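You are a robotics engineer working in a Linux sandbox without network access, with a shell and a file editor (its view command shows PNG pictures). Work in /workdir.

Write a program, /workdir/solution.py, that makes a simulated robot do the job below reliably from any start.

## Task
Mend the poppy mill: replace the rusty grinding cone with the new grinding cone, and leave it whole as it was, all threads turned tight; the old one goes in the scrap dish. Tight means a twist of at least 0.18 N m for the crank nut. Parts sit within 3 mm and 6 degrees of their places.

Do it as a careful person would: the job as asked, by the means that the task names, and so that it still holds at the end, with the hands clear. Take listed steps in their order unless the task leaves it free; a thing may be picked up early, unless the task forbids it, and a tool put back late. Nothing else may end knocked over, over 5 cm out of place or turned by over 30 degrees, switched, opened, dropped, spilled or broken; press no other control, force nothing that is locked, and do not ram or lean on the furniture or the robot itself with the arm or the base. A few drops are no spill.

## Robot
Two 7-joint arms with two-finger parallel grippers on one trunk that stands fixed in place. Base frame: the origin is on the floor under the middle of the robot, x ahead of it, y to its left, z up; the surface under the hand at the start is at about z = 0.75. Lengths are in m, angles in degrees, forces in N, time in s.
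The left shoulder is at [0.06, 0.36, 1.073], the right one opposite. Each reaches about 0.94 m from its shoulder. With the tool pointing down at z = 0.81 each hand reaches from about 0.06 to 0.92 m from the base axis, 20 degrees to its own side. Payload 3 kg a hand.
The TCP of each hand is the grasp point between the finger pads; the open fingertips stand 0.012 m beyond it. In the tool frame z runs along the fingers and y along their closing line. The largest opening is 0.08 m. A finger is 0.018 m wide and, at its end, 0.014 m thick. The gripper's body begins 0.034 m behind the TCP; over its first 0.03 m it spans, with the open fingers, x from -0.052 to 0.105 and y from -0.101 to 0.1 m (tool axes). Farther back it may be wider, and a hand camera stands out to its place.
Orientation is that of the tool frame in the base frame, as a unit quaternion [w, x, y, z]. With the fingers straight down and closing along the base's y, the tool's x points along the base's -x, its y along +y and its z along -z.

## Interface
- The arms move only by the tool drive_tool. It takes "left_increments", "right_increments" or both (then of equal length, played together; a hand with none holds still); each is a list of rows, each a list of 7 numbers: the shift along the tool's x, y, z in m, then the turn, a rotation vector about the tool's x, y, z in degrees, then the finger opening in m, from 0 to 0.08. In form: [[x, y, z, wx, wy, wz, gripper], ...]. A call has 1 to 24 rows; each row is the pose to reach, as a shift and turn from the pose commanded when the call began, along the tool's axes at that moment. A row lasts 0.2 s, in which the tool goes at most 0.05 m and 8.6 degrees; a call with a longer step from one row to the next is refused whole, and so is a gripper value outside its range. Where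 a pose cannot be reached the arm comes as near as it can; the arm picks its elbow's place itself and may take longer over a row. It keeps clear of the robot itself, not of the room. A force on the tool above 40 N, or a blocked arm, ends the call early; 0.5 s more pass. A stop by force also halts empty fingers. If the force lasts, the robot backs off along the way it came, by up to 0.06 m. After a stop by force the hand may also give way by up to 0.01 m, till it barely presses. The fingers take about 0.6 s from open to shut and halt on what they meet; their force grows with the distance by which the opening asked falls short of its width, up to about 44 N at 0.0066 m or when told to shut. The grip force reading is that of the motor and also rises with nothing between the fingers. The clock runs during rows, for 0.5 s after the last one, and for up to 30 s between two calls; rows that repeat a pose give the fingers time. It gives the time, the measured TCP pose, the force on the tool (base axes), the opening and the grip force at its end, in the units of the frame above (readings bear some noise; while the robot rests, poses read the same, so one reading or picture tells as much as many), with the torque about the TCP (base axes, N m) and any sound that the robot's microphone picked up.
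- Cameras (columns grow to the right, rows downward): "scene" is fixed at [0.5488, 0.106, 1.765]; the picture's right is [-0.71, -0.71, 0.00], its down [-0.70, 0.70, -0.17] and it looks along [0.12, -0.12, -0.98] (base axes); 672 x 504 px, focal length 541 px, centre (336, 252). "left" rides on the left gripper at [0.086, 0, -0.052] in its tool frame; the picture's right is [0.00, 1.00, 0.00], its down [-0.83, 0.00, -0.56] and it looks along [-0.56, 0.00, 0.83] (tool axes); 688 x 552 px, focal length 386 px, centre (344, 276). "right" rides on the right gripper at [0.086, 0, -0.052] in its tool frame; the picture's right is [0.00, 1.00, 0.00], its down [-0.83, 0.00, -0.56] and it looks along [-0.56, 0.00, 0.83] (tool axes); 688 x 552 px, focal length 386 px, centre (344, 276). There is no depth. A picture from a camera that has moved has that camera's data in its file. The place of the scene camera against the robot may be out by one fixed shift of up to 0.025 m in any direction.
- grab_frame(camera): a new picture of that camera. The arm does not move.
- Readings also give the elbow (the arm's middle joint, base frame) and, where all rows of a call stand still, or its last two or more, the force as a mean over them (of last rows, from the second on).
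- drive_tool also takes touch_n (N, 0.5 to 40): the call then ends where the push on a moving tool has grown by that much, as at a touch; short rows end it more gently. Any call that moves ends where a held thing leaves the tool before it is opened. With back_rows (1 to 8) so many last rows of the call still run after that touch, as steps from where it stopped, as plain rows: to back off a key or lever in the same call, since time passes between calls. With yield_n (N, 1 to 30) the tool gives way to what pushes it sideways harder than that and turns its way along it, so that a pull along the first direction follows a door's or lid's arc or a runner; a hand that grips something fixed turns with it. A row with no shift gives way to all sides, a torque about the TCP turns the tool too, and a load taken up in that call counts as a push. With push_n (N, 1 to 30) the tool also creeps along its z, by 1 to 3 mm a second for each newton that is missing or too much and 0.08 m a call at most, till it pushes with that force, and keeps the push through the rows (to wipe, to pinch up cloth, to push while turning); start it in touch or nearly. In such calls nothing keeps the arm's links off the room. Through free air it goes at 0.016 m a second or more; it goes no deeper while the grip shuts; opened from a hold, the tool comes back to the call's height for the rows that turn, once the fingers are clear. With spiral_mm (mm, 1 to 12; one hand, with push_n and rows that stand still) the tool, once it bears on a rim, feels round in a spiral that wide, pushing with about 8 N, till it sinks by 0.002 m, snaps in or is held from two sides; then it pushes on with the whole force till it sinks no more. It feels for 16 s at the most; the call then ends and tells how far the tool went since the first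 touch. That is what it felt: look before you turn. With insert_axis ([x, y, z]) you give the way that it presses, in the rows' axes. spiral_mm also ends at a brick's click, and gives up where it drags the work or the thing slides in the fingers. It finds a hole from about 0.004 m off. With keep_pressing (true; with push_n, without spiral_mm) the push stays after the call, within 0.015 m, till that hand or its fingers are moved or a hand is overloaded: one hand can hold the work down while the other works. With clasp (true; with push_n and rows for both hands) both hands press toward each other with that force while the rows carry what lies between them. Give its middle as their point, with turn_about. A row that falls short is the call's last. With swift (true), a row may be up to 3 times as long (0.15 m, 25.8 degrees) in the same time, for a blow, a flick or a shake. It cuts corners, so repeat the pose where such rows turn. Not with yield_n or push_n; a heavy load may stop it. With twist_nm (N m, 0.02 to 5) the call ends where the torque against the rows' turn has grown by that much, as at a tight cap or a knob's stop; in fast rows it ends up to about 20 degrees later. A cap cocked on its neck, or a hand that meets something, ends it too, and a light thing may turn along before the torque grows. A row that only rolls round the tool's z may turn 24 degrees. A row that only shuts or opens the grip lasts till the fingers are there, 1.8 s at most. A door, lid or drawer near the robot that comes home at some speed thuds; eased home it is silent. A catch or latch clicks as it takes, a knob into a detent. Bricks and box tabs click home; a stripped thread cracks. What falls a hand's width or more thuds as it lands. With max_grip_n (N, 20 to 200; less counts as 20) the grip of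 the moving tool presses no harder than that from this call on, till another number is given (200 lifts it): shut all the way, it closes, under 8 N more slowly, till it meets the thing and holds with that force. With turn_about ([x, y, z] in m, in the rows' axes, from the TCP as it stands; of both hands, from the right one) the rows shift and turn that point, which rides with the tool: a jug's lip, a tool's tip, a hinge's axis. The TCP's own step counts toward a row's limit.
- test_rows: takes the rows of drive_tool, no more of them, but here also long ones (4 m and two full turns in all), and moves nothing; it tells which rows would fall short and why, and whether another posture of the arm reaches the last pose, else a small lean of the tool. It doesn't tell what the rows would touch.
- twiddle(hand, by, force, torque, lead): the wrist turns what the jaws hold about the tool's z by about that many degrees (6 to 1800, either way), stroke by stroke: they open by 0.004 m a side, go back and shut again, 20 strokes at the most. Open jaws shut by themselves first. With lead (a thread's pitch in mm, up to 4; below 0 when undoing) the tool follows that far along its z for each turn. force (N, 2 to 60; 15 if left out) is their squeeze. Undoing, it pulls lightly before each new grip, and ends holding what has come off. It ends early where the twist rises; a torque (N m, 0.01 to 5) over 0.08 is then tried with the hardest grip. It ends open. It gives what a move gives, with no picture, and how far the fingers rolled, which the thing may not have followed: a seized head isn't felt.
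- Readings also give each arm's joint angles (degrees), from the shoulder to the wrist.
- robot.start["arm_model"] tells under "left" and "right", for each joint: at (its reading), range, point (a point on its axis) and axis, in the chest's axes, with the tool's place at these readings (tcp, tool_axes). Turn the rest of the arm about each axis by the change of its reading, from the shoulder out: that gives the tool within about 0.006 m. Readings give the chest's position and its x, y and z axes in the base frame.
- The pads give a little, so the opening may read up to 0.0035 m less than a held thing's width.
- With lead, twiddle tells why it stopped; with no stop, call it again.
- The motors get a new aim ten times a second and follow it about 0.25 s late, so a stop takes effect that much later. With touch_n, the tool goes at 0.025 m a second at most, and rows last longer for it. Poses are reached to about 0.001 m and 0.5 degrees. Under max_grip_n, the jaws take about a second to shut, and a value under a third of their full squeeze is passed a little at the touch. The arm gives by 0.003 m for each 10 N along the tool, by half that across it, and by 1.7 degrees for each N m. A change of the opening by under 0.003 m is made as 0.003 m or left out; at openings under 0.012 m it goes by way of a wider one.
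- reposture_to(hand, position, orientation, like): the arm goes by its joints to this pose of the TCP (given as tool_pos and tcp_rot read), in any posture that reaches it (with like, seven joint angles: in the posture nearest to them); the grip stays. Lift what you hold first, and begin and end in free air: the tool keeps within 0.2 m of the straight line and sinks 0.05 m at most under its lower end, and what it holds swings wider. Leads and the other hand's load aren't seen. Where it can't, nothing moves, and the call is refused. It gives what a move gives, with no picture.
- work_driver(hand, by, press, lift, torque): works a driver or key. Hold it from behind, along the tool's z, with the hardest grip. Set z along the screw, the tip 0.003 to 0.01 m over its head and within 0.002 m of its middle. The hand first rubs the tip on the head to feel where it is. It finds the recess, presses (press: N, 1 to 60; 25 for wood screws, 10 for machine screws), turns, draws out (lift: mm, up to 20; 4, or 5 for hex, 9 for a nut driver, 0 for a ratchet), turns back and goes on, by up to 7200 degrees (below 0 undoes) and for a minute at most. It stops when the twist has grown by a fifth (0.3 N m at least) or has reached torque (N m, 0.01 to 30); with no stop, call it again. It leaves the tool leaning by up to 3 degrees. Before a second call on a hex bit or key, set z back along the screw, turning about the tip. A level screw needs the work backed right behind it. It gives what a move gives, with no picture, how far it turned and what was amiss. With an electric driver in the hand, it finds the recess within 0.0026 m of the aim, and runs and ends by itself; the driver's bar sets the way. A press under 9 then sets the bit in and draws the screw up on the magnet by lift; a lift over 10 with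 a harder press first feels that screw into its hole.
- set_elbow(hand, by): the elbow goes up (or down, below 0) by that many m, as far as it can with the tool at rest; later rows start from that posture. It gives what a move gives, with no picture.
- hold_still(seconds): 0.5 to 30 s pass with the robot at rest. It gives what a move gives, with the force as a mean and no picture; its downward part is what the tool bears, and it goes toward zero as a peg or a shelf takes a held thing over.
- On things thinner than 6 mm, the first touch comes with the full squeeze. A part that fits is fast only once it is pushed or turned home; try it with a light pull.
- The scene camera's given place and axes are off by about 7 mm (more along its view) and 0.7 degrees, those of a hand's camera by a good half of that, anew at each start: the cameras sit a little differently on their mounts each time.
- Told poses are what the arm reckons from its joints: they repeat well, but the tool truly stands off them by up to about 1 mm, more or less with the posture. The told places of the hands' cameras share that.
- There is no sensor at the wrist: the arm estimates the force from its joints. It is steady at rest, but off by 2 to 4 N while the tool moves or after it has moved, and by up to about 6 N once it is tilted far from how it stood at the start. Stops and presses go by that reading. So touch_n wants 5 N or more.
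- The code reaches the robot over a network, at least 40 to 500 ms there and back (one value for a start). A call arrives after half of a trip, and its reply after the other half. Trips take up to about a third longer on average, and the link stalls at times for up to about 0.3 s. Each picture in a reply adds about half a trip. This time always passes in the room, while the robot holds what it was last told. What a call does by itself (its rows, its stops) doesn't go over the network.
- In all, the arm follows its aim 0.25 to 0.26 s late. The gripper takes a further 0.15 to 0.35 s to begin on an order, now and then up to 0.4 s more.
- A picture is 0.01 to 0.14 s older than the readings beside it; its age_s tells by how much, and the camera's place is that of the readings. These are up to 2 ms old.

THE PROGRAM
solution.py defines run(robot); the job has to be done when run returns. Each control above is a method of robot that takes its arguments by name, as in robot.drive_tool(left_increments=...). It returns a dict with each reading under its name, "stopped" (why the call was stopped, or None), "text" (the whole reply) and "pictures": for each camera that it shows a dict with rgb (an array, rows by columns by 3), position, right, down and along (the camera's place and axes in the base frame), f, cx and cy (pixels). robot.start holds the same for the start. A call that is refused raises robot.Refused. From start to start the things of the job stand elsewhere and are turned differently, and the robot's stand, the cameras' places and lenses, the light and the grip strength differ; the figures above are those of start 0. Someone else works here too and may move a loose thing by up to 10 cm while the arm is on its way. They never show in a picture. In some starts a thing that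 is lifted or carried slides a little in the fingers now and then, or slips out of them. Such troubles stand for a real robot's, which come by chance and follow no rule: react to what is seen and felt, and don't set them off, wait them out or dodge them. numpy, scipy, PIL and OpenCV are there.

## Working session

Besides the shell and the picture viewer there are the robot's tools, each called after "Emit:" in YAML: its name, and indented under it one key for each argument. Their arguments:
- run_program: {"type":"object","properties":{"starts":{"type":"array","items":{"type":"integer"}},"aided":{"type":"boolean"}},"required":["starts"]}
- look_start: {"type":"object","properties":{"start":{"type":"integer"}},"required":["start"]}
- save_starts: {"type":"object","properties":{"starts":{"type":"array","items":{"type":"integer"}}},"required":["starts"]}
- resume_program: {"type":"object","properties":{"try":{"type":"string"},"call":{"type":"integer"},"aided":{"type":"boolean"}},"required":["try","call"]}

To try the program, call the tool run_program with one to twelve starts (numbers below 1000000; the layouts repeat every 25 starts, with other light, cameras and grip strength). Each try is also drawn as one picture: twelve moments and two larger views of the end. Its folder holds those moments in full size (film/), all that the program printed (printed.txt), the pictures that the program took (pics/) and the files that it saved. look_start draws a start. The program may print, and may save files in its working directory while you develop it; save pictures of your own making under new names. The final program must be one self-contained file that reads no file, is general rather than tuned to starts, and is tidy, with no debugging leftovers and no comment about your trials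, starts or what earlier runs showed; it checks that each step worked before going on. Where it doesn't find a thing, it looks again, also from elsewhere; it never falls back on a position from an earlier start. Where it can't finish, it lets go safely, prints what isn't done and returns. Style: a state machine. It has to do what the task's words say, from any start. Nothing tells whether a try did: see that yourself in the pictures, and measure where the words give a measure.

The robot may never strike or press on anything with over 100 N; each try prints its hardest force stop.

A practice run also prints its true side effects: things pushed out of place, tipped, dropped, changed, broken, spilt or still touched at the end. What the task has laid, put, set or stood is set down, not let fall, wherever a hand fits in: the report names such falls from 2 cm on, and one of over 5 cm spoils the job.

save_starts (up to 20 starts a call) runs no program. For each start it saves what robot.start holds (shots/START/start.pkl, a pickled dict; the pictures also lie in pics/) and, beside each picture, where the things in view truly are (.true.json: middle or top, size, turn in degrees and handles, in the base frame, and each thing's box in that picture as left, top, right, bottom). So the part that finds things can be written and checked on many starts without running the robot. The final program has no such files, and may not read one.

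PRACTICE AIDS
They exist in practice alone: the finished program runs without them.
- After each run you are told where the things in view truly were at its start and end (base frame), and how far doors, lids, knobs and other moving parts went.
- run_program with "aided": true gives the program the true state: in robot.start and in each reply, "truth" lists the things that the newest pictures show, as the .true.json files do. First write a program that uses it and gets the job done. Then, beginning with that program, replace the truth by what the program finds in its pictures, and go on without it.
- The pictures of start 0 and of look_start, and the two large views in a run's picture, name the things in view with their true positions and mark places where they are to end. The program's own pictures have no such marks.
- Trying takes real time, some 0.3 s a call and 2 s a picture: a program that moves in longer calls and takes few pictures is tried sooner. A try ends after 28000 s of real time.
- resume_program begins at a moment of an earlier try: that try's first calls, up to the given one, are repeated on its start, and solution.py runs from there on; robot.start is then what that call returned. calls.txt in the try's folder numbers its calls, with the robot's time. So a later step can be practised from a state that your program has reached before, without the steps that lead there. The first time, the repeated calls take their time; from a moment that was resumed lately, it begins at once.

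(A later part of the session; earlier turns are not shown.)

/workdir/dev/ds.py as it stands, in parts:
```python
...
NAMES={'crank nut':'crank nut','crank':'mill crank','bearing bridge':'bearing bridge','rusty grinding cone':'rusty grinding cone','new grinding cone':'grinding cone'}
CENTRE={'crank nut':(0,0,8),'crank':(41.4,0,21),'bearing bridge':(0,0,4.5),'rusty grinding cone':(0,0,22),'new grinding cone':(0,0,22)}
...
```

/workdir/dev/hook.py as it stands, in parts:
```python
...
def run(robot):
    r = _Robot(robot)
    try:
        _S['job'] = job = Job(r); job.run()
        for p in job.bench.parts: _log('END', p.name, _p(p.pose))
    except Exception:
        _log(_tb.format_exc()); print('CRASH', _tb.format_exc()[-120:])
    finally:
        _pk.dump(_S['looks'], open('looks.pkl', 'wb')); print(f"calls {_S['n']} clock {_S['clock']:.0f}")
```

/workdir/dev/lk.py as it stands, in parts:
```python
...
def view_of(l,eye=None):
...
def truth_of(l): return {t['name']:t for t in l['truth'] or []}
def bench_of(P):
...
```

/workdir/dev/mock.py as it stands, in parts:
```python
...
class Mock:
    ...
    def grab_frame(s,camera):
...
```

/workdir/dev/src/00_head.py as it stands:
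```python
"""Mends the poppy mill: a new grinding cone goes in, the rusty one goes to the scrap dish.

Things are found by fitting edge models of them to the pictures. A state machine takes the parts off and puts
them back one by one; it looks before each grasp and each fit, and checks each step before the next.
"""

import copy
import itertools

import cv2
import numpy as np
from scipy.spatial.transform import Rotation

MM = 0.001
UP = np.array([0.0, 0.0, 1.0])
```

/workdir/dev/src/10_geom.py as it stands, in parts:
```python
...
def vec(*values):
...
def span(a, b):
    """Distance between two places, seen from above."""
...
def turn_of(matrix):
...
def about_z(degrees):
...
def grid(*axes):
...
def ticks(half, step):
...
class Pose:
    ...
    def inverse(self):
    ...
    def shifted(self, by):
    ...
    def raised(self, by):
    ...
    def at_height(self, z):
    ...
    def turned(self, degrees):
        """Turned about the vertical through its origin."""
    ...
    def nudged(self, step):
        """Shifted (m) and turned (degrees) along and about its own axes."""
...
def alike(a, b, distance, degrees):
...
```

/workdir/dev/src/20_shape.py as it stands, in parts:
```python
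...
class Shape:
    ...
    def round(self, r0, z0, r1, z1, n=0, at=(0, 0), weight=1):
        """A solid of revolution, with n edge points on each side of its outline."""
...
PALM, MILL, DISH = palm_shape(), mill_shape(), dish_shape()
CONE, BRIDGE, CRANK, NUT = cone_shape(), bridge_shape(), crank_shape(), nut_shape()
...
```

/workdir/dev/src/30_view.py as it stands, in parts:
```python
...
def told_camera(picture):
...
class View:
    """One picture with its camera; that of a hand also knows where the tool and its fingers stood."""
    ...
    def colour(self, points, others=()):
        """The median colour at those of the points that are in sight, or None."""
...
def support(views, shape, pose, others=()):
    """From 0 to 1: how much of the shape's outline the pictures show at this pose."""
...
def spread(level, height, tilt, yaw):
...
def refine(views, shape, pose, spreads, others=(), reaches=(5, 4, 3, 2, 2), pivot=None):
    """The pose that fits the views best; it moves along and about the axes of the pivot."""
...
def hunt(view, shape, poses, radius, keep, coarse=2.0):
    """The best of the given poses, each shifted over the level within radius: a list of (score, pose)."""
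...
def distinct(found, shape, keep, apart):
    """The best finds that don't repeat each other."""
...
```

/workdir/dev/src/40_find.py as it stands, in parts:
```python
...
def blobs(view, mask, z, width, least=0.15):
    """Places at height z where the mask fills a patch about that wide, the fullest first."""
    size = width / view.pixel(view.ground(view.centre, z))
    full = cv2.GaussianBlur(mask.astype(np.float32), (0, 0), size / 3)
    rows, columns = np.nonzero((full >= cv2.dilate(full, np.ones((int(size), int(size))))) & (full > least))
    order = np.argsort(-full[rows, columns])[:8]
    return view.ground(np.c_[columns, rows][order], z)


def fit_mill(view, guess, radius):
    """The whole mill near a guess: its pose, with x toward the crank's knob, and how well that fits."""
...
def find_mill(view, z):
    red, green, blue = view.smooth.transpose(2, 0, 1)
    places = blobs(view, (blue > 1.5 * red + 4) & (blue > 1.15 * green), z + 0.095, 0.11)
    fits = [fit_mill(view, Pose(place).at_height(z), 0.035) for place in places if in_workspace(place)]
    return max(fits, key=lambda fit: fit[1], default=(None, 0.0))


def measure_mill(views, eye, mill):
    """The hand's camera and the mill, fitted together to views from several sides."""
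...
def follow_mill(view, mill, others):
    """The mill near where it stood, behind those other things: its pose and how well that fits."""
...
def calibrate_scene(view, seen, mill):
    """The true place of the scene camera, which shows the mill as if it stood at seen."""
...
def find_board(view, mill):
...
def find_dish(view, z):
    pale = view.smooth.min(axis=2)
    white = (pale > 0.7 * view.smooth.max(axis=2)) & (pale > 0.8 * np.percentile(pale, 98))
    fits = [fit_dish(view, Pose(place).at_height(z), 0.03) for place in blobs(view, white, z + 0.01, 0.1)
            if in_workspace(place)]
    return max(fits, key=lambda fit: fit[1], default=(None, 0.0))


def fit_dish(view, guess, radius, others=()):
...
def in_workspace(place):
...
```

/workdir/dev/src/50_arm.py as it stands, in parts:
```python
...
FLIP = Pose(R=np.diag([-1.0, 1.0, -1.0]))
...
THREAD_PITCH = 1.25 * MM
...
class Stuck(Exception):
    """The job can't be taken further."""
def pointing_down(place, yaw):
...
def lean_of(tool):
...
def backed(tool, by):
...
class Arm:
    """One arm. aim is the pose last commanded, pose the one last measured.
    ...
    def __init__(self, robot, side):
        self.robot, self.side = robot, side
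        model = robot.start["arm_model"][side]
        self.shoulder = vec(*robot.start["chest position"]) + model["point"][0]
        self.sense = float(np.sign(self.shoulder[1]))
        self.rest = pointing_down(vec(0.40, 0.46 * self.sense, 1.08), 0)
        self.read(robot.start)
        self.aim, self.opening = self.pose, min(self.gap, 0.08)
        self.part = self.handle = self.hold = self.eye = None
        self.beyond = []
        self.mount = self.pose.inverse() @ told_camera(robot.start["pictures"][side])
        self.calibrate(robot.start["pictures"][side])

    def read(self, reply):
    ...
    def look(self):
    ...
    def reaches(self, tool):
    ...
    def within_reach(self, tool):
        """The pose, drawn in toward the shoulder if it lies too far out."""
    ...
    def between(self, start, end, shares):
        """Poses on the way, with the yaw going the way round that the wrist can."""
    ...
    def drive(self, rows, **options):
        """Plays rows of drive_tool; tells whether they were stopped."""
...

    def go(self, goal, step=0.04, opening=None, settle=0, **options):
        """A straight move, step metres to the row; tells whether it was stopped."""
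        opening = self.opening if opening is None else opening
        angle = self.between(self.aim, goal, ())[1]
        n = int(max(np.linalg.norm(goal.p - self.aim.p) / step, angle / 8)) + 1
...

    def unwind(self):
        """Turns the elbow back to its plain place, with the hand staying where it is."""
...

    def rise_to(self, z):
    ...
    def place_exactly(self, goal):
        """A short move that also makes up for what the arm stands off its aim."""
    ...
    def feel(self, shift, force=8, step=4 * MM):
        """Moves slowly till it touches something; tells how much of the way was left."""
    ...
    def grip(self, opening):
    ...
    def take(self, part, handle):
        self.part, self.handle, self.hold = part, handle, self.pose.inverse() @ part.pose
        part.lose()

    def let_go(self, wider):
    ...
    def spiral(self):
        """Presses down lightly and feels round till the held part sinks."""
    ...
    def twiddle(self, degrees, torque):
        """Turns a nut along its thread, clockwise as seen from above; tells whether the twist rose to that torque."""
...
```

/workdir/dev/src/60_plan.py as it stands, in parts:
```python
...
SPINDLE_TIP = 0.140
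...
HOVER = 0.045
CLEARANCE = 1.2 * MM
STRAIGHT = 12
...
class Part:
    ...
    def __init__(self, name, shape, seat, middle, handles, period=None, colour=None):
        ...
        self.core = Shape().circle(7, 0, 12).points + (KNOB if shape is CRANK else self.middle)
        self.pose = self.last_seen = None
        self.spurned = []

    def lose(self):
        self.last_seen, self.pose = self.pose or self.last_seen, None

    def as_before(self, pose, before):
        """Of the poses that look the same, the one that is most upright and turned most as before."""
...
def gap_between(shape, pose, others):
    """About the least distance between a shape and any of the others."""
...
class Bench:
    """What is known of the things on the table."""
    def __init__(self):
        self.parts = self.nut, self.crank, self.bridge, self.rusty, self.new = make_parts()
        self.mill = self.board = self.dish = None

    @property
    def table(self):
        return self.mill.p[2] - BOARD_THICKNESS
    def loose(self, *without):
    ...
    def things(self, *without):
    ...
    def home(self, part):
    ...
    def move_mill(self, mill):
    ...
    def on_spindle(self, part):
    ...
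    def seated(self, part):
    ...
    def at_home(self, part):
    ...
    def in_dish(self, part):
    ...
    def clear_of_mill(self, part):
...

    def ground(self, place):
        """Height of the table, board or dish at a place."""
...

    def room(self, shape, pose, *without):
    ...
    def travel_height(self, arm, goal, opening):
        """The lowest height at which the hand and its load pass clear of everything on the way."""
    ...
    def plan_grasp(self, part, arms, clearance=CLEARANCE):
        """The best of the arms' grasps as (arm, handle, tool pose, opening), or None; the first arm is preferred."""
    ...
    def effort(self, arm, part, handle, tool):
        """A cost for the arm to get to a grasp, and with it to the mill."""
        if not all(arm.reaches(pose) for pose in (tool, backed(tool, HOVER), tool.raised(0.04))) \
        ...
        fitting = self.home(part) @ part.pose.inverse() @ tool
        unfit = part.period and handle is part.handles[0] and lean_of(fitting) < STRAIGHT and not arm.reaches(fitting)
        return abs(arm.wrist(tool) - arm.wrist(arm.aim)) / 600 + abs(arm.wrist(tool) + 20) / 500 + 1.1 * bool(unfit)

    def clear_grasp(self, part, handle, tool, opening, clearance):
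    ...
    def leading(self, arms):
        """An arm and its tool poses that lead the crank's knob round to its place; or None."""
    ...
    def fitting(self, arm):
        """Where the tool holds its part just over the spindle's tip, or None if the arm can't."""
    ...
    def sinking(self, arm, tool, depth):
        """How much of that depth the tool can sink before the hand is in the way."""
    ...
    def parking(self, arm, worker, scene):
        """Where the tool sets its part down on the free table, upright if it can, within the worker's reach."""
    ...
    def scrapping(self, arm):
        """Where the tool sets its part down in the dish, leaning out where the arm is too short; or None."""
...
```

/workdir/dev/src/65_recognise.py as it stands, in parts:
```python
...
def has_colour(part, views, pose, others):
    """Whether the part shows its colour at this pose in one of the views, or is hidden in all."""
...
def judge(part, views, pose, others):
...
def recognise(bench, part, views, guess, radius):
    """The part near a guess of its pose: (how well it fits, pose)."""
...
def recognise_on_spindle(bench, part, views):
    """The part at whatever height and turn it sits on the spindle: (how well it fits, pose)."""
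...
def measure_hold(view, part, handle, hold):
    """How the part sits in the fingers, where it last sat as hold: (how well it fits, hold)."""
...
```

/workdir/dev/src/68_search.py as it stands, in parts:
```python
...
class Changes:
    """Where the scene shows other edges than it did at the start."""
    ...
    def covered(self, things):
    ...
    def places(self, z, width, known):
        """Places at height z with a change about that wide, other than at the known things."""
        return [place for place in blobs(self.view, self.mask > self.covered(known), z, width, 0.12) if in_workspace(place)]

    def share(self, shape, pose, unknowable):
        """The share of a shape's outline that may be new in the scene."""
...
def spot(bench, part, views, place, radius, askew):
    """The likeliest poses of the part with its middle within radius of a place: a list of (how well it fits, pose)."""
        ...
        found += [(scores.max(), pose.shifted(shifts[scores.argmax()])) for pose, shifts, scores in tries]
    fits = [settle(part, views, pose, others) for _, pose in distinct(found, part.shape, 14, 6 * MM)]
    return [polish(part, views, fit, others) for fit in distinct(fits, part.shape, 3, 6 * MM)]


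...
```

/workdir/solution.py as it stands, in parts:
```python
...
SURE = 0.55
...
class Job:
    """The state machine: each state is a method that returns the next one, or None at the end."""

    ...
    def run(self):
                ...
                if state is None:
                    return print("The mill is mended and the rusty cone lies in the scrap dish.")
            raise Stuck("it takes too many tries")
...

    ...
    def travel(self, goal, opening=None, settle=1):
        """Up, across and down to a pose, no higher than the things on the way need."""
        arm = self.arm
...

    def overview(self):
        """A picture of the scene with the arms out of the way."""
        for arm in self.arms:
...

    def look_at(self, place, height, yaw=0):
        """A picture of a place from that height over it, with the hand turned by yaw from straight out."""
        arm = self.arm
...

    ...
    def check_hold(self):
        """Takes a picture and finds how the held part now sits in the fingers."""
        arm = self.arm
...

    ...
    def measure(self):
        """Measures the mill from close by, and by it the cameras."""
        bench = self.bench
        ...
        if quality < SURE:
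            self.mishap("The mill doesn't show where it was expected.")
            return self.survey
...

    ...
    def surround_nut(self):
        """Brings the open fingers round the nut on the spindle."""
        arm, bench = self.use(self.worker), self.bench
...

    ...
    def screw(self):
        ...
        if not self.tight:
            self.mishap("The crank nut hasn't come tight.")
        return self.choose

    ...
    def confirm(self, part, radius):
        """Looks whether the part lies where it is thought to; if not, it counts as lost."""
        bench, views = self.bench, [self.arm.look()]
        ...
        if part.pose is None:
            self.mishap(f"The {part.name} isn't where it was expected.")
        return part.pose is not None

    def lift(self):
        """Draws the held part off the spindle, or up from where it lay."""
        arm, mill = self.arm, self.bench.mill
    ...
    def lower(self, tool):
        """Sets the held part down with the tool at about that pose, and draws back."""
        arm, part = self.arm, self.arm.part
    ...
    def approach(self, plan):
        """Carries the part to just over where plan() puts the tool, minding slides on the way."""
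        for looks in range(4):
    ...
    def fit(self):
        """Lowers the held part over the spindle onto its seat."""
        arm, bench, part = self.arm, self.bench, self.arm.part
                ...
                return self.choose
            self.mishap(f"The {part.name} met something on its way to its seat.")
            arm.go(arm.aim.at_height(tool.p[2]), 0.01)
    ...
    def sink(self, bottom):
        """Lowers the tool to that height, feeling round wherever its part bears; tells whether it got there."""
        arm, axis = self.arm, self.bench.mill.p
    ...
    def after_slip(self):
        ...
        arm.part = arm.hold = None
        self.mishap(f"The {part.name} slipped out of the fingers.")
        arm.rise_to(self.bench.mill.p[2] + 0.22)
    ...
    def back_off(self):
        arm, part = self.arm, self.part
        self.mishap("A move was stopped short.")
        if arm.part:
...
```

```bash
cd /workdir/dev/src; python - <<'EOF'
p='68_search.py'; s=open(p).read()
s=s[:s.index('    fits = [settle(part, views')]
s+='''    fits = [settle(bench, part, views, pose) for _, pose in distinct(found, part.shape, 14, 6 * MM)]
    return [polish(bench, part, views, fit) for fit in distinct(fits, part.shape, 3, 6 * MM)]


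def settle(bench, part, views, pose):
    """The pose fitted to the views, and how well; it counts against it to float or to sink into things."""
    others = bench.things(part)
    pose = refine(views, part.shape, pose, spread(4, 4, 6, 6), others, (8, 6, 4, 3, 2, 2), Pose(pose(part.middle)))
    unlikely = np.clip(30 * (abs(bench.room(part.shape, pose, part)) - 2 * MM), 0, 0.12)
    return judge(part, views, pose, others) - unlikely, pose


def polish(bench, part, views, fit):
    """The fit, or a better one that a nudge leads to."""
    sizes = vec(5 * MM, 5 * MM, 4 * MM, 18, *((7, 5) if part.period else (18, 0)))
    nudges = [sign * nudge for nudge in np.diag(sizes) for sign in (1, -1) if nudge.any()]
    nudges += [vec(0, 0, 4 * MM, 180, 0, 0)] * (part.shape is NUT)
    centre = Pose(part.core.mean(axis=0))
    for _ in range(4):
        poses = [(fit[1] @ centre).nudged(nudge) @ centre.inverse() for nudge in nudges]
        best = max((settle(bench, part, views, pose) for pose in poses), key=lambda other: other[0])
        if best[0] < fit[0] + 0.015:
            break
        fit = best
    return fit


def likely_places(bench, part, changes):
    """Where to look for a lost part, as (place, radius): near where it was, at changes of the scene, then all over."""
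    mill, last = bench.mill.p, part.last_seen(part.middle)
    width, radius = (0.10, 0.055) if part.period else (0.04, 0.035)
    known = bench.loose() + [(MILL, bench.mill)]
    ranked = [(span(place, last), place, radius) for place in changes.places(mill[2], width, known + bench.first_seen)]
    ranked += [(span(mill, last) - 0.03, mill, 0.09), (0.08, last, 0.06)]
    ranked += [(0.3 + span(place, last), place, radius) for place in changes.places(mill[2], width, [])]
    ranked += [(1 + span(place, last), place, 0.1) for place in grid([-0.28, -0.14, 0, 0.14], ticks(0.28, 0.14), [0]) + mill]
    searched = []
    for _, place, radius in sorted(ranked, key=lambda item: item[0]):
        if all(span(place, other) + radius > wide + 0.02 for other, wide in searched):
            searched.append((place, radius))
    return searched
'''
s=s.replace("blobs(self.view, self.mask > self.covered(known), z, width, 0.12)","blobs(self.view, self.mask > self.covered(known), z, width, 0.12)")
open(p,'w').write(s)

p='40_find.py'; s=open(p).read()
s=s.replace("order = np.argsort(-full[rows, columns])[:8]\n    return view.ground(np.c_[columns, rows][order], z)","order = np.argsort(-full[rows, columns])\n    return [place for place in view.ground(np.c_[columns, rows][order], z) if in_workspace(place)][:8]")
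s=s.replace('''"""Places at height z where the mask fills a patch about that wide, the fullest first."""''','''"""Places of the workspace at height z where the mask fills a patch about that wide, the fullest first."""''')
s=s.replace("for place in places if in_workspace(place)]","for place in places]")
s=s.replace('''for place in blobs(view, white, z + 0.01, 0.1)
            if in_workspace(place)]''','''for place in blobs(view, white, z + 0.01, 0.1)]''')
open(p,'w').write(s)
p='68_search.py'; s=open(p).read()
s=s.replace("return [place for place in blobs(self.view, self.mask > self.covered(known), z, width, 0.12) if in_workspace(place)]","return blobs(self.view, self.mask > self.covered(known), z, width, 0.12)")
open(p,'w').write(s)

p='60_plan.py'; s=open(p).read()
s=s.replace('''        self.pose = self.last_seen = None
        self.spurned = []

    def lose(self):
        self.last_seen, self.pose = self.pose or self.last_seen, None
''','''        self.pose = self.last_seen = None
        self.searched = False
        self.spurned, self.missed = [], []

    def lose(self):
        self.last_seen, self.pose, self.searched = self.pose or self.last_seen, None, False
''')
s=s.replace('''        self.mill = self.board = self.dish = None

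    @property''','''        self.mill = self.board = self.dish = None
        self.first_seen = []

    @property''')
s=s.replace('''    def ground(self, place):''','''    def clear_of_dish(self, part):
        return gap_between(part.shape, part.pose, [(DISH, self.dish)]) > 0.005

    def ground(self, place):''')
open(p,'w').write(s)
p='50_arm.py'; s=open(p).read()
s=s.replace('''        part.lose()
''','''        part.spurned, part.missed = [], []
        part.lose()
''')
open(p,'w').write(s)
p='00_head.py'; s=open(p).read()
s=s.replace('import copy\n','import collections\nimport copy\n')
open(p,'w').write(s)
EOF
cat > 70_job.py <<'EOF'


# ---------------------------------------------------------------- the job

BOARD_TOP = 0.762
NUT_OPENING, NUT_GRIP = 0.040, 0.014
THREAD_START = 8 * MM
TIGHTEN_TO = 0.28
MOST_STATES, MOST_MISHAPS, MOST_REPEATS = 300, 20, 7


class Job:
    """The state machine: each state is a method that returns the next one, or None at the end."""

    def __init__(self, robot):
        self.robot, self.bench = robot, Bench()
        self.arms = [Arm(robot, side) for side in ("left", "right")]
        self.arm = self.worker = self.arms[0]
        self.scene = self.scene_camera = None
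        self.part = self.delivery = self.wanted = None
        self.threaded = self.tight = True
        self.scrapped = self.toppled = self.mill_in_doubt = False
        self.clearance = CLEARANCE
        self.mishaps = collections.Counter()

    def run(self):
        state = self.survey
        try:
            for _ in range(MOST_STATES):
                try:
                    state = state()
                except Slipped:
                    state = self.after_slip
                except (Blocked, self.robot.Refused):
                    state = self.back_off
                if state is None:
                    return print("The mill is mended and the rusty cone lies in the scrap dish.")
            raise Stuck("It takes too many tries.")
        except Exception as reason:
            self.give_up(reason)

    # ---- moving and looking

    def mishap(self, what):
        print(what)
        self.mishaps[what] += 1
        if self.mishaps[what] > MOST_REPEATS or sum(self.mishaps.values()) > MOST_MISHAPS:
            raise Stuck(what)

    def retire(self, arm):
        if span(arm.aim.p, arm.rest.p) > 0.01:
            arm.rise_to(BOARD_TOP + 0.22)
            arm.go(arm.rest, 0.048)
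            if abs(arm.joints[2]) > 20:
                arm.unwind()

    def use(self, arm):
        if arm is not self.arm or abs(arm.joints[2]) > 50:
            self.retire(self.arm)
        self.arm = arm
        return arm

    def arms_by_choice(self):
        return sorted(self.arms, key=lambda arm: arm is not self.worker)

    def nearest_arm(self, place):
        return min(self.arms, key=lambda arm: span(arm.shoulder, place))

    def travel(self, goal, opening=None, settle=1):
        """Up, across and down to a pose, no higher than the things on the way need."""
        arm = self.arm
        z = self.bench.travel_height(arm, goal, opening or arm.opening)
        arm.rise_to(z)
        if z > goal.p[2] + MM:
            arm.go(arm.within_reach(goal.at_height(z)))
        arm.go(goal, opening=opening, settle=settle)

    def overview(self):
        """A picture of the scene with the arms out of the way."""
        for arm in self.arms:
            self.retire(arm)
        picture = self.robot.grab_frame(camera="scene")["pictures"]["scene"]
        return View(picture, self.scene_camera or told_camera(picture))

    def look_at(self, place, height, yaw=0):
        """A picture of a place from that height over it, with the hand turned by yaw from straight out."""
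        arm = self.arm
        tool = pointing_down(place + UP * height, arm.bearing(place) + yaw)
        self.travel(arm.within_reach(tool.nudged(vec(0.15 * height, 0, 0, 0, 0, 0))), 0.05)
        return arm.look()

    def look_round(self, place):
        """Pictures of a place from several sides; on the mill from all four."""
        on_mill = span(place, self.bench.mill.p) < 0.02
        height = 0.14 if span(place, self.bench.mill.p) > 0.2 or on_mill else 0.19
        able = [arm for arm in self.arms_by_choice() if arm.reaches(pointing_down(place + UP * height, arm.bearing(place)))]
        arm = self.use(able[0] if able else self.nearest_arm(place))
        return [self.look_at(place, height, arm.sense * yaw) for yaw in ((0, 90, -90, -180) if on_mill else (0, 75, -75))]

    def confirm(self, part, radius=0.0, view=None):
        """Looks whether the part lies where it is thought to; if not, it counts as lost."""
        bench, views = self.bench, [view or self.arm.look()]
        if bench.on_spindle(part):
            quality, pose = recognise_on_spindle(bench, part, views)
            if part.shape is CONE and not bench.at_home(bench.bridge) and quality < SURE and self.delivery == self.scrap:
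                quality, pose = 1.0, bench.home(part)
        else:
            quality, pose = recognise(bench, part, views, part.pose, radius)
        if quality > (CERTAIN if part.searched else SURE):
            part.pose = pose
        elif not part.searched:
            part.lose()
            self.mishap(f"The {part.name} isn't where it was expected.")
        return part.pose is not None

    def check_hold(self):
        """Takes a picture and finds how the held part now sits in the fingers."""
        arm = self.arm
        view = arm.look()
        quality, hold = measure_hold(view, arm.part, arm.handle, arm.hold)
        if quality > SURE:
            arm.hold = hold
        return view

    # ---- states: getting to know the bench

    def survey(self):
        for _ in range(2):
            self.scene = self.overview()
            self.bench.mill, quality = find_mill(self.scene, BOARD_TOP)
            if quality > SURE:
                return self.measure
        for arm in self.arms:
            self.use(arm).go(pointing_down(vec(0.6, 0.1 * arm.sense, 1.1), 0), settle=1)
            self.bench.mill, quality = find_mill(arm.look(), BOARD_TOP)
            if quality > SURE:
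                return self.measure
        raise Stuck("The mill is nowhere to be seen.")

    def measure(self):
        """Measures the mill from close by, and by it the cameras."""
        bench = self.bench
        self.use(self.nearest_arm(bench.mill.p))
        view = self.look_at(bench.mill.p - vec(0.05, 0, 0), 0.25)
        mill, quality = fit_mill(view, bench.mill.at_height(BOARD_TOP), 0.04)
        if quality < SURE:
            self.mishap("The mill doesn't show where it was expected.")
            return self.survey
        bench.mill = mill
        for part in bench.parts[:4]:
            part.pose = bench.home(part)
        arm = self.worker = self.use(self.nearest_arm(mill.p))
        views = []
        for yaw in (80, 0, -80):
            self.travel(pointing_down(mill.p + UP * 0.19, arm.bearing(mill.p) + yaw), NUT_OPENING)
            views.append(arm.look())
        arm.eye, mill = measure_mill(views, views[0].tool.inverse() @ views[0].camera, mill)
        bench.move_mill(mill)
        seen, quality = fit_mill(self.scene, mill, 0.04)
        if quality > SURE:
            self.scene.camera = self.scene_camera = calibrate_scene(self.scene, seen, mill)
        return self.take_stock

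    def take_stock(self):
        bench, scene = self.bench, self.scene
        bench.board = find_board(scene, bench.mill)
        dish, quality = find_dish(scene, bench.mill.p[2])
        bench.dish = dish if quality > SURE else None
        others = bench.things()
        cones = [pose for _, pose in hunt(scene, CONE, [Pose(bench.mill.p)], 0.36, 30, 1.0)
                 if in_workspace(pose.p) and span(pose.p, bench.mill.p) > 0.09]
        cone = max(cones, key=lambda pose: judge(bench.new, [scene], pose, others))
        bench.new.pose = cone.at_height(bench.ground(cone.p))
        bench.first_seen = [(MILL, bench.mill)] + bench.loose()
        return self.choose

    # ---- state: what comes next

    def choose(self):
        bench = self.bench
        if self.mill_in_doubt:
            return self.seek_mill
        for part in bench.parts:
            if part.pose is None:
                self.part = part
                return self.search
        if bench.dish is None:
            return self.seek_dish
        order = [bench.new, bench.bridge, bench.crank, bench.nut]
        if self.wanted:
            self.part, self.delivery, in_the_way = self.wanted, self.park, []
        elif not (self.scrapped and bench.in_dish(bench.rusty)):
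            self.part, self.delivery = bench.rusty, self.scrap
            in_the_way = [part for part in order if not bench.clear_of_dish(part)
                          or not bench.clear_of_mill(part) and not bench.clear_of_mill(bench.rusty)]
        else:
            order = list(itertools.dropwhile(bench.at_home, order))
            if order == [bench.nut] and bench.on_spindle(bench.nut) or not order and not self.tight:
                return self.screw
            if not order:
                return self.inspect
            if order[0] is bench.crank and bench.seated(bench.crank) and self.threaded:
                return self.straighten
            self.part, self.delivery = order[0], self.fit
            in_the_way = [part for part in order[1:] if not bench.clear_of_mill(part)]
        if in_the_way:
            self.part, self.delivery = max(in_the_way, key=lambda part: part.pose(part.middle)[2]), self.park
        if self.threaded and bench.on_spindle(self.part):
            self.part, self.delivery = bench.nut, self.park
            return self.unscrew
        return self.pick

    # ---- states: the nut and the crank on the spindle

    def surround_nut(self):
        """Brings the open fingers round the nut on the spindle."""
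        arm, bench = self.use(self.worker), self.bench
        self.part = bench.nut
        place = bench.mill.at_height(bench.nut.pose.p[2] + NUT_GRIP).p
        yaw = (arm.aim @ FLIP).yaw if span(arm.aim.p, place) < 0.02 else arm.bearing(place)
        self.travel(pointing_down(place + UP * 0.03, yaw), NUT_OPENING, 0)
        if arm.feel(-UP * 0.03, 10) > 2 * MM:
            raise Blocked
        return arm

    def turn_nut(self, degrees, torque):
        tight = self.arm.twiddle(degrees, torque)
        self.bench.nut.pose = self.bench.mill.at_height(self.arm.pose.p[2] - NUT_GRIP)
        return tight

    def leave_nut(self):
        """Draws back from the nut and looks how it and the crank sit."""
        arm, bench = self.arm, self.bench
        arm.grip(NUT_OPENING)
        arm.go(backed(arm.aim, HOVER), settle=1)
        view = arm.look()
        return self.confirm(bench.nut, view=view) and self.confirm(bench.crank, view=view)

    def unscrew(self):
        arm, nut = self.surround_nut(), self.bench.nut
        self.tight = False
        for _ in range(6):
            self.turn_nut(-1800, 1.0)
            if arm.opening == 0 and abs(arm.gap - nut.handles[0].width) < 3.5 * MM:
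                self.threaded = self.toppled = False
                arm.take(nut, nut.handles[0])
                arm.grip(0.0)
                return self.lift
        raise Blocked

    def screw(self):
        bench, nut = self.bench, self.bench.nut
        self.surround_nut()
        self.threaded, tight = True, False
        for _ in range(6):
            turns = (nut.pose.p[2] - bench.home(nut).p[2]) / THREAD_PITCH + 1.5
            if not tight and turns > 0.5:
                tight = self.turn_nut(min(1800, round(360 * turns)), TIGHTEN_TO)
        self.tight = tight
        if self.leave_nut() and not (tight and bench.seated(nut)):
            self.tight = False
            self.mishap("The crank nut hasn't come tight.")
            return self.choose if bench.seated(nut) else self.unscrew_again
        return self.choose

    def unscrew_again(self):
        self.delivery = self.fit
        return self.unscrew

    def straighten(self):
        """Eases the nut and leads the crank by its knob back to its place."""
        bench, crank = self.bench, self.bench.crank
        self.mishap("The crank has turned away from its place.")
        if self.tight:
            self.surround_nut()
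            self.tight = False
            self.turn_nut(-120, 1.0)
            if not self.leave_nut():
                return self.choose
        plan = bench.leading(self.arms_by_choice())
        if plan is None:
            self.delivery = self.park
            return self.unscrew
        self.part, arm, tools = crank, self.use(plan[0]), plan[1]
        self.travel(tools[0].raised(0.03), NUT_OPENING, 0)
        if arm.feel(-UP * 0.03, 10) > 2 * MM:
            raise Blocked
        arm.grip(crank.handles[1].width + MM)
        arm.follow(tools[1:] + tools[-1:], touch_n=12)
        arm.grip(NUT_OPENING)
        arm.go(backed(arm.aim, HOVER), settle=1)
        crank.pose = bench.home(crank)
        return self.choose

    # ---- states: taking a part

    def pick(self):
        bench, part = self.bench, self.part
        for looks in range(5):
            plan = bench.plan_grasp(part, self.arms_by_choice(), self.clearance)
            if plan is None:
                return self.make_room
            arm, handle, tool, opening = plan
            hover = backed(tool, HOVER)
            if looks and arm is self.arm and alike(hover, arm.aim, 0.012, 18):
                break
            self.use(arm)
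            self.travel(hover, opening)
            if not self.confirm(part, 0.015):
                return self.choose
        arm.go(backed(tool, HOVER - 0.01), opening=opening)
        if arm.feel(tool.p - arm.aim.p, 10) > 2 * MM:
            part.spurned.append((arm, tool))
            raise Blocked
        arm.grip(0.0)
        if abs(arm.gap - handle.width) > 3.5 * MM:
            part.spurned.append((arm, tool))
            part.missed += [part.pose] * (arm.gap < 3 * MM)
            arm.grip(opening)
            raise Blocked
        self.toppled = part.pose.tilt > 6 and not bench.on_spindle(part)
        self.wanted, self.clearance = None if part is self.wanted else self.wanted, CLEARANCE
        self.scrapped &= part is not bench.rusty
        arm.take(part, handle)
        return self.lift

    def make_room(self):
        """Takes away what keeps the hands from a part; failing that, dares a closer fit, and then looks again."""
        bench, part = self.bench, self.part
        near = [other for other in bench.parts if other is not part and span(other.pose.p, part.pose(part.middle)) < 0.16
                and not (bench.on_spindle(other) and (self.threaded or other.shape is CONE))]
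        for other in sorted(near, key=lambda other: (not bench.on_spindle(other), -other.pose(other.middle)[2])):
            if gap_between(part.shape, part.pose, [(other.shape, other.pose)]) < 0.038 or bench.on_spindle(other):
                if bench.plan_grasp(other, self.arms):
                    self.mishap(f"The {other.name} is in the way.")
                    self.wanted, self.part, self.delivery = self.wanted or part, other, self.park
                    return self.pick
        if self.clearance > -3 * MM:
            self.clearance -= 2.5 * MM
            return self.pick
        for _ in range(3):
            self.mishap(f"No hand gets at the {part.name}.")
        self.clearance, part.spurned = CLEARANCE, []
        part.lose()
        return self.choose

    def lift(self):
        """Draws the held part off the spindle, or up from where it lay."""
        arm, mill = self.arm, self.bench.mill
        held = arm.aim @ arm.hold
        rest = mill.p[2] + SPINDLE_TIP + 0.012 - held.p[2]
        if span(held.p, mill.p) > 5 * MM or rest < 5 * MM:
            arm.go(arm.within_reach(arm.aim.raised(0.02)), 0.01)
        elif arm.feel(UP * rest, 20) > 2 * MM:
            raise Blocked
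        self.check_hold()
        return self.park if self.toppled and arm.part is self.bench.nut else self.delivery

    # ---- states: putting a part

    def approach(self, plan):
        """Carries the part to just over where plan() puts the tool, minding slides on the way."""
        for looks in range(4):
            tool = plan()
            if tool is None or looks and alike(tool.at_height(self.arm.aim.p[2]), self.arm.aim, 0.012, 18):
                break
            self.travel(tool.raised(0.025))
            view = self.check_hold()
            if self.delivery == self.scrap and not self.check_dish(view):
                return None
        return tool

    def lower(self, tool):
        """Sets the held part down with the tool at about that pose, and draws back."""
        arm, part = self.arm, self.arm.part
        arm.go(tool.raised(0.008), 0.012)
        if arm.feel(-UP * 0.012, 6, 2 * MM) > 0.008:
            arm.go(arm.aim.raised(0.01))
            arm.feel(-UP * 0.014, 10, 2 * MM)
        pose = tool @ arm.hold
        part.pose = Pose(pose.p, about_z(pose.yaw)).at_height(self.bench.ground(pose.p))
        self.scrapped |= self.delivery == self.scrap
        arm.let_go(0.016)
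        arm.go(backed(arm.aim, HOVER), 0.02, settle=1)
        if self.toppled or pose.tilt > 18:
            self.mishap(f"The {part.name} didn't stand upright, and needs a second look.")
            part.pose = pose
            part.lose()
        else:
            self.confirm(part, 0.012)
        return self.choose

    def park(self):
        self.delivery = self.park
        tool = self.approach(lambda: self.bench.parking(self.arm, self.worker, self.scene))
        if tool is None:
            raise Stuck(f"There is no room for the {self.part.name}.")
        return self.lower(tool)

    def check_dish(self, view):
        arm, bench = self.arm, self.bench
        others = [(MILL, bench.mill), (arm.part.shape, arm.pose @ arm.hold)]
        dish, quality = fit_dish(view, Pose(bench.dish.p), 0.02, others)
        bench.dish = dish if quality > SURE else None
        return bench.dish is not None

    def scrap(self):
        tool = self.approach(lambda: self.bench.scrapping(self.arm))
        if tool is None:
            self.mishap("The rusty cone can't go into the scrap dish as things stand.")
            return self.park
        return self.lower(tool)

    def fit(self):
        """Lowers the held part over the spindle onto its seat."""
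        arm, bench, part = self.arm, self.bench, self.arm.part
        seat = part.seat + THREAD_START * (part is bench.nut)
        for _ in range(3):
            for looks in range(4):
                tool = bench.fitting(arm)
                if tool is None:
                    return self.park
                if looks and alike(tool, arm.pose, 3 * MM, 3):
                    break
                self.travel(tool) if span(tool.p, arm.aim.p) > 0.02 else arm.go(tool, 0.01, settle=1)
                view = self.check_hold()
            mill, quality = follow_mill(view, bench.mill, [(part.shape, arm.pose @ arm.hold)] + bench.loose())
            if quality < SURE:
                self.mishap("The mill doesn't show where it was expected.")
                self.mill_in_doubt = True
                break
            tool = mill @ bench.mill.inverse() @ tool
            if span(mill.p, bench.mill.p) > 1.5 * MM:
                bench.move_mill(mill)
            arm.place_exactly(tool)
            depth = (tool @ arm.hold).p[2] - mill.p[2] - seat
            if self.sink(tool.p[2] - min(depth, bench.sinking(arm, tool, depth + 1.5 * MM))):
                part.pose = bench.mill.raised(seat)
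                arm.let_go(0.010)
                arm.go(arm.aim.raised(HOVER), 0.02, settle=1)
                if self.confirm(part) and part is not bench.nut and not bench.at_home(part):
                    self.mishap(f"The {part.name} doesn't sit right.")
                return self.choose
            self.mishap(f"The {part.name} met something on its way to its seat.")
            arm.go(arm.aim.at_height(tool.p[2]), 0.01)
        return self.park

    def sink(self, bottom):
        """Lowers the tool to that height, feeling round wherever its part bears; tells whether it got there."""
        arm, axis = self.arm, self.bench.mill.p
        twists = [0.8, -1.6, 2.4, -3.2] * (arm.part is self.bench.bridge)
        while True:
            arm.go(arm.aim.at_height(bottom - 0.5 * MM), 3 * MM, touch_n=6)
            bearing = arm.pose.p[2]
            if bearing > bottom + 2 * MM:
                arm.spiral()
            if arm.pose.p[2] < bottom + 2 * MM:
                return True
            if arm.pose.p[2] > bearing - 1.5 * MM:
                if not twists or bearing > bottom + 0.012:
                    return False
                arm.go(Pose(axis + UP * 2 * MM, about_z(twists.pop(0))) @ arm.aim.shifted(-axis), settle=1)

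    # ---- states: mishaps

    def after_slip(self):
        arm, part = self.arm, self.arm.part
        part.last_seen = arm.pose @ arm.hold
        arm.part = arm.hold = None
        self.mishap(f"The {part.name} slipped out of the fingers.")
        return self.choose

    def back_off(self):
        arm, part = self.arm, self.part
        self.mishap("A move was stopped short.")
        if arm.part:
            return self.lift
        if arm.opening < 0.01:
            arm.grip(min(arm.gap + 0.012, 0.08))
        arm.go(arm.within_reach(backed(arm.aim, HOVER)), 0.01)
        if not self.bench.first_seen:
            return self.survey
        if part:
            part.lose()
        return self.choose

    def search(self):
        """Looks for a lost part from close by, at the likeliest places first."""
        bench, part = self.bench, self.part
        changes = Changes(self.scene, self.overview())
        if follow_mill(changes.view, bench.mill, bench.loose())[1] < SURE:
            self.seek_mill()
        quality, pose = 0.0, None
        for tries, (place, radius) in enumerate(likely_places(bench, part, changes)):
            quality, pose = max((quality, pose), self.search_at(place, radius, changes), key=lambda fit: fit[0])
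            if quality > max(SURE, CERTAIN - 0.05 * tries):
                part.pose, part.searched = part.as_before(pose, part.last_seen), True
                return self.choose
        raise Stuck(f"The {part.name} is nowhere to be seen.")

    def search_at(self, place, radius, changes):
        bench, part = self.bench, self.part
        on_mill = span(place, bench.mill.p) < 0.02
        place = vec(place[0], place[1], bench.ground(place) + 0.09 * on_mill)
        views = self.look_round(place)
        fits = []
        if on_mill:
            fits.append(recognise_on_spindle(bench, part, views))
        for askew in (False, True):
            if max([0] + [quality for quality, _ in fits]) < CERTAIN + 0.12 * on_mill:
                for quality, pose in spot(bench, part, views, place, radius, askew):
                    quality -= 0.3 * max(0.0, 0.8 - changes.share(part.shape, pose, bench.first_seen))
                    fits.append((quality - 0.1 * sum(span(pose.p, other.p) < 0.01 for other in part.missed), pose))
        return max(fits, key=lambda fit: fit[0])

    def seek_mill(self):
        bench, before = self.bench, self.bench.mill
        self.mill_in_doubt = False
        bench.move_mill(hunt(self.overview(), MILL, [before.turned(yaw) for yaw in ticks(30, 3)], 0.12, 1, 1.5)[0][1])
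        views = self.look_round(bench.mill.p + UP * 0.09)
        mill = refine(views, MILL, follow_mill(views[0], bench.mill, bench.loose())[0], spread(2, 0.3, 0, 2), bench.loose())
        bench.move_mill(mill if support(views, MILL, mill, bench.loose()) > CERTAIN else before)
        return self.choose

    def seek_dish(self):
        bench = self.bench
        dish, quality = find_dish(self.overview(), bench.mill.p[2])
        for side in (1, -1):
            if quality < SURE:
                place = bench.mill.p + vec(-0.05, 0.2 * side, 0)
                self.use(self.nearest_arm(place))
                dish, quality = find_dish(self.look_at(place, 0.26), bench.mill.p[2])
        if quality < SURE:
            raise Stuck("The scrap dish is nowhere to be seen.")
        bench.dish = dish
        return self.choose

    # ---- states: the end

    def inspect(self):
        """Looks the mill and the dish over once more, and takes the hands away."""
        bench = self.bench
        self.use(self.worker)
        view = self.look_at(bench.mill.p + UP * 0.11, 0.11)
        if not all(self.confirm(part, view=view) and bench.at_home(part) for part in (bench.bridge, bench.crank, bench.nut)):
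            self.mishap("The mill isn't whole yet.")
            return self.choose
        scene = self.overview()
        if not has_colour(bench.rusty, [scene], bench.rusty.pose, ()) and not bench.rusty.searched:
            self.mishap("The rusty cone doesn't show in the scrap dish.")
            bench.dish = None
            bench.rusty.lose()
            return self.choose
        return None

    def give_up(self, reason):
        """Sets down what is held, takes the hands away and tells what isn't done."""
        bench = self.bench
        self.mishaps.clear()
        for step in [self.park] * bool(self.arm.part) + [self.overview]:
            try:
                step()
            except (Stuck, Blocked, Slipped, self.robot.Refused):
                continue
        undone = [f"the {part.name} isn't in its place" for part in (bench.new, bench.bridge, bench.crank, bench.nut)
                  if not bench.at_home(part)]
        undone += ["the crank nut isn't tight"] * (not self.tight)
        undone += ["the rusty cone isn't in the scrap dish"] * (not self.scrapped)
        print(f"Stopped: {reason} Not done: {', '.join(undone) or 'the last check'}.")


def run(robot):
    Job(robot).run()
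EOF
python - <<'EOF'
p='50_arm.py'; s=open(p).read()
old=s[s.index('    def go(self, goal'):s.index('    def unwind(self)')]
new='''    def follow(self, poses, opening=None, **options):
        """Moves through the poses, one to the row; tells whether it was stopped."""
        opening = self.opening if opening is None else opening
        for i in range(0, len(poses), 21):
            steps = [self.aim.inverse() @ pose for pose in poses[i:i + 21]]
            if self.drive([np.r_[step.p, turn_of(step.R), opening] for step in steps], **options):
                return True
        return False

    def go(self, goal, step=0.04, opening=None, settle=0, **options):
        """A straight move, step metres to the row; tells whether it was stopped."""
        angle = self.between(self.aim, goal, ())[1]
        n = int(max(np.linalg.norm(goal.p - self.aim.p) / step, angle / 8)) + 1
        return self.follow(self.between(self.aim, goal, np.arange(1, n + 1) / n)[0] + [goal] * settle, opening, **options)

'''
s=s.replace(old,new); open(p,'w').write(s)
EOF
grep -n "0.0245\|\.0245\|24\.5" ../e*.py | head -3; grep -n "cage\|knob" ../e*.py | head
```

```text
../e12.py:9:        a.go(at(ys[0]),.004,touch_n=10); a.g=.0245; a.drive([[0]*6+[a.g]]); a.show('cage')
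../e12.py:9:        a.go(at(ys[0]),.004,touch_n=10); a.g=.0245; a.drive([[0]*6+[a.g]]); a.show('cage')
```

```bash
cd /workdir/dev; cat e12.py; grep -n "def " elib.py | head -30
```

```text
def run(robot):
    a=A(robot,'right'); names=('mill crank','crank nut','poppy mill')
    m=vec(.765,-.080,.908)
    def at(yaw,dz=0): return down(m+about_z(yaw)@vec(.082,0,0)+UP*dz,yaw+180)
    def push(ys):
        a.g=.04; a.go(a.aim.at_height(.96)); a.go(at(ys[0],.05),.03); a.show('over')
        a.go(at(ys[0]),.004,touch_n=10); a.g=.0245; a.drive([[0]*6+[a.g]]); a.show('cage')
        for y in ys[1:]:
            a.go(at(y),.002,touch_n=12); a.show(f'y{y}'); a.truth(*names)
        a.g=.04; a.drive([[0]*6+[a.g]]); a.go(a.aim.raised(.05))
    def nut(bys):
        a.go(down(m.copy()+UP*.05,25)); a.go(down(m-UP*.004,25),.004,touch_n=10)
        for by in bys:
            a.o=robot.twiddle(hand='right',by=by,force=25,torque=.28 if by>0 else 1.0,lead=1.25*np.sign(by)); a.show(f'tw{by}'); a.truth(*names)
        a.aim=pose_of(a.o,'right')
    push([-90,-94,-100,-95,-90]); nut([-120]); push([-90,-94,-100]); nut([300]); push([-100,-95,-89.5]); nut([-60,200])
4:def pose_of(o,h='left'):
7:    def __init__(s,robot,h='left'): s.r=robot; s.h=h; s.o=robot.start; s.aim=pose_of(s.o,h); s.g=0.0
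8:    def show(s,tag):
12:    def drive(s,rows,**k):
15:    def go(s,goal,step=0.02,**k):
18:    def truth(s,*names):
22:def down(p,yaw): return Pose(p,about_z(yaw))@FLIP
```

```bash
cd /workdir; grep -h "recognise_on_spindle.*cone" runs/01[4-7]_start*/log.txt | awk '{print $4,$7}' | sort | tr '\n' ' ' | cut -c1-900; echo
cd dev/src; python - <<'EOF'
p='70_job.py'; s=open(p).read()
old=s[s.index('    def confirm(self, part'):s.index('    def check_hold(self)')]
new='''    def confirm(self, part, radius=0.0, view=None, trusting=False):
        """Looks whether the part lies where it is thought to; if not, it counts as lost, unless that place is trusted."""
        bench, views = self.bench, [view or self.arm.look()]
        if bench.on_spindle(part):
            quality, pose = recognise_on_spindle(bench, part, views)
        else:
            quality, pose = recognise(bench, part, views, part.pose, radius)
        if quality > (CERTAIN if trusting else SURE):
            part.pose = pose
        elif not trusting:
            part.lose()
            self.mishap(f"The {part.name} isn't where it was expected.")
        return part.pose is not None

'''
s=s.replace(old,new)
s=s.replace("if not self.confirm(part, 0.015):","if not self.confirm(part, 0.015, trusting=part.searched):")
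s=s.replace('''            in_the_way = [part for part in order if not bench.clear_of_dish(part)
                          or not bench.clear_of_mill(part) and not bench.clear_of_mill(bench.rusty)]
''','''            in_the_way = [part for part in order if not bench.clear_of_dish(part)]
            in_the_way += [part for part in order[1:] if not (bench.clear_of_mill(part) or bench.clear_of_mill(bench.rusty))]
''')
s=s.replace('''            arm.go(arm.aim.raised(0.01))
            arm.feel(-UP * 0.014, 10, 2 * MM)
''','''            arm.feel(tool.raised(-0.004).p - arm.aim.p, 10, 2 * MM)
''')
s=s.replace('''        arm.part = arm.hold = None
        self.mishap(f"The {part.name} slipped out of the fingers.")
''','''        arm.part = None
        arm.grip(arm.gap + 0.012)
        self.mishap(f"The {part.name} slipped out of the fingers.")
''')
s=s.replace('''            except (Stuck, Blocked, Slipped, self.robot.Refused):
                continue
''','''            except Exception:
                continue
''')
open(p,'w').write(s)
p='60_plan.py'; s=open(p).read()
s=s.replace('''        unfit = part.period and handle is part.handles[0] and lean_of(fitting) < STRAIGHT and not arm.reaches(fitting)
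''','''        unfit = part.period and handle is part.handles[0] and lean_of(fitting) < STRAIGHT and not arm.reaches(fitting)
        unfit = unfit or part is self.rusty and not self.on_spindle(part) and span(arm.shoulder, self.dish.p) > 0.82
''')
s=s.replace('"""A cost for the arm to get to a grasp, and with it to the mill."""','"""A cost for the arm to get to a grasp, and with it to the mill or the dish."""')
open(p,'w').write(s)
EOF
cd ..; cat > t11.py <<'EOF'
from ds import *
import collections
R=collections.defaultdict(list); FM=[]
for d in sorted(glob.glob('/workdir/runs/01[1-7]_start*')):
    try: L=looks(os.path.basename(d))
    except Exception as e: continue
    for l in L.values():
        if 'file' not in l: continue
        T=truth_of(l); v=None
        if 'mill' not in l['poses'] or 'scene' not in l['poses']: continue
        v,P=view_of(l); b=bench_of(P)
        if l['cam']=='scene': FM.append(follow_mill(v,b.mill,b.loose())[1])
        for p in b.parts:
            t=T.get(NAMES[p.name])
            if not(p.pose and t and p.colour) or np.linalg.norm(p.pose(vec(*CENTRE[p.name])*MM)-t['centre'])>.004: continue
            if l['cam']!='scene' and np.linalg.norm(p.pose.p-v.camera.p)>.3: continue
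            c=v.colour(p.pose(p.core),b.things(p))
            if c is None: continue
            c=(c+4)/v.white; R[p.name,l['cam']=='scene',b.on_spindle(p)].append((bool(p.colour(*c)),np.round(c*100).astype(int),os.path.basename(d),l['n']))
for k,x in sorted(R.items()):
    bad=[e for e in x if not e[0]]; print(k,len(x),'bad',len(bad),' '.join(f"{e[1]}{e[2][2:3]+'s'+e[2][9:]}" for e in bad[::max(1,len(bad)//8)]))
print(np.sort(FM)[:10],len(FM))
EOF
python t11.py
```

```text
new q0.92 new q0.92 new q0.93 new q0.95 rusty q0.81 rusty q0.83 rusty q0.85 rusty q0.86 rusty q0.86 rusty q0.88 rusty q0.88 rusty q0.90 rusty q0.90 rusty q0.90 rusty q0.90 rusty q0.90 rusty q0.90 rusty q0.91 rusty q0.92 rusty q0.92 rusty q0.93 rusty q0.94 rusty q0.94 rusty q0.94 rusty q0.95 rusty q0.95 rusty q0.95 rusty q0.97 

('crank', False, False) 43 bad 0 
('crank', False, np.True_) 72 bad 0 
('crank', True, np.True_) 9 bad 0 
('crank nut', False, False) 152 bad 41 [16 10  5]1s0 [19 13  9]1s18 [16 12  7]6s1 [41 26 16]6s2 [13  9  6]6s4 [77 71 64]6s9 [16 11  6]7s1 [61 59 47]7s11 [53 46 34]7s8
('crank nut', False, np.True_) 49 bad 2 [66 61 54]7s0 [49 45 39]7s8
('new grinding cone', False, False) 83 bad 0 
('new grinding cone', False, np.True_) 45 bad 0 
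('new grinding cone', True, False) 33 bad 0 
('rusty grinding cone', False, False) 17 bad 0 
('rusty grinding cone', False, np.True_) 97 bad 49 [61 41  9]1s0 [20 12  9]4s10 [19 14  9]4s12 [53 37  8]4s4 [23 17 12]4s7 [46 30  5]6s1 [50 32  6]6s3 [63 43  9]6s9 [59 41  9]7s8
('rusty grinding cone', True, np.True_) 30 bad 1 [50 43 34]4s10
[0.86 0.87 0.87 0.88 0.92 0.93 0.93 0.94 0.95 0.95] 48
```

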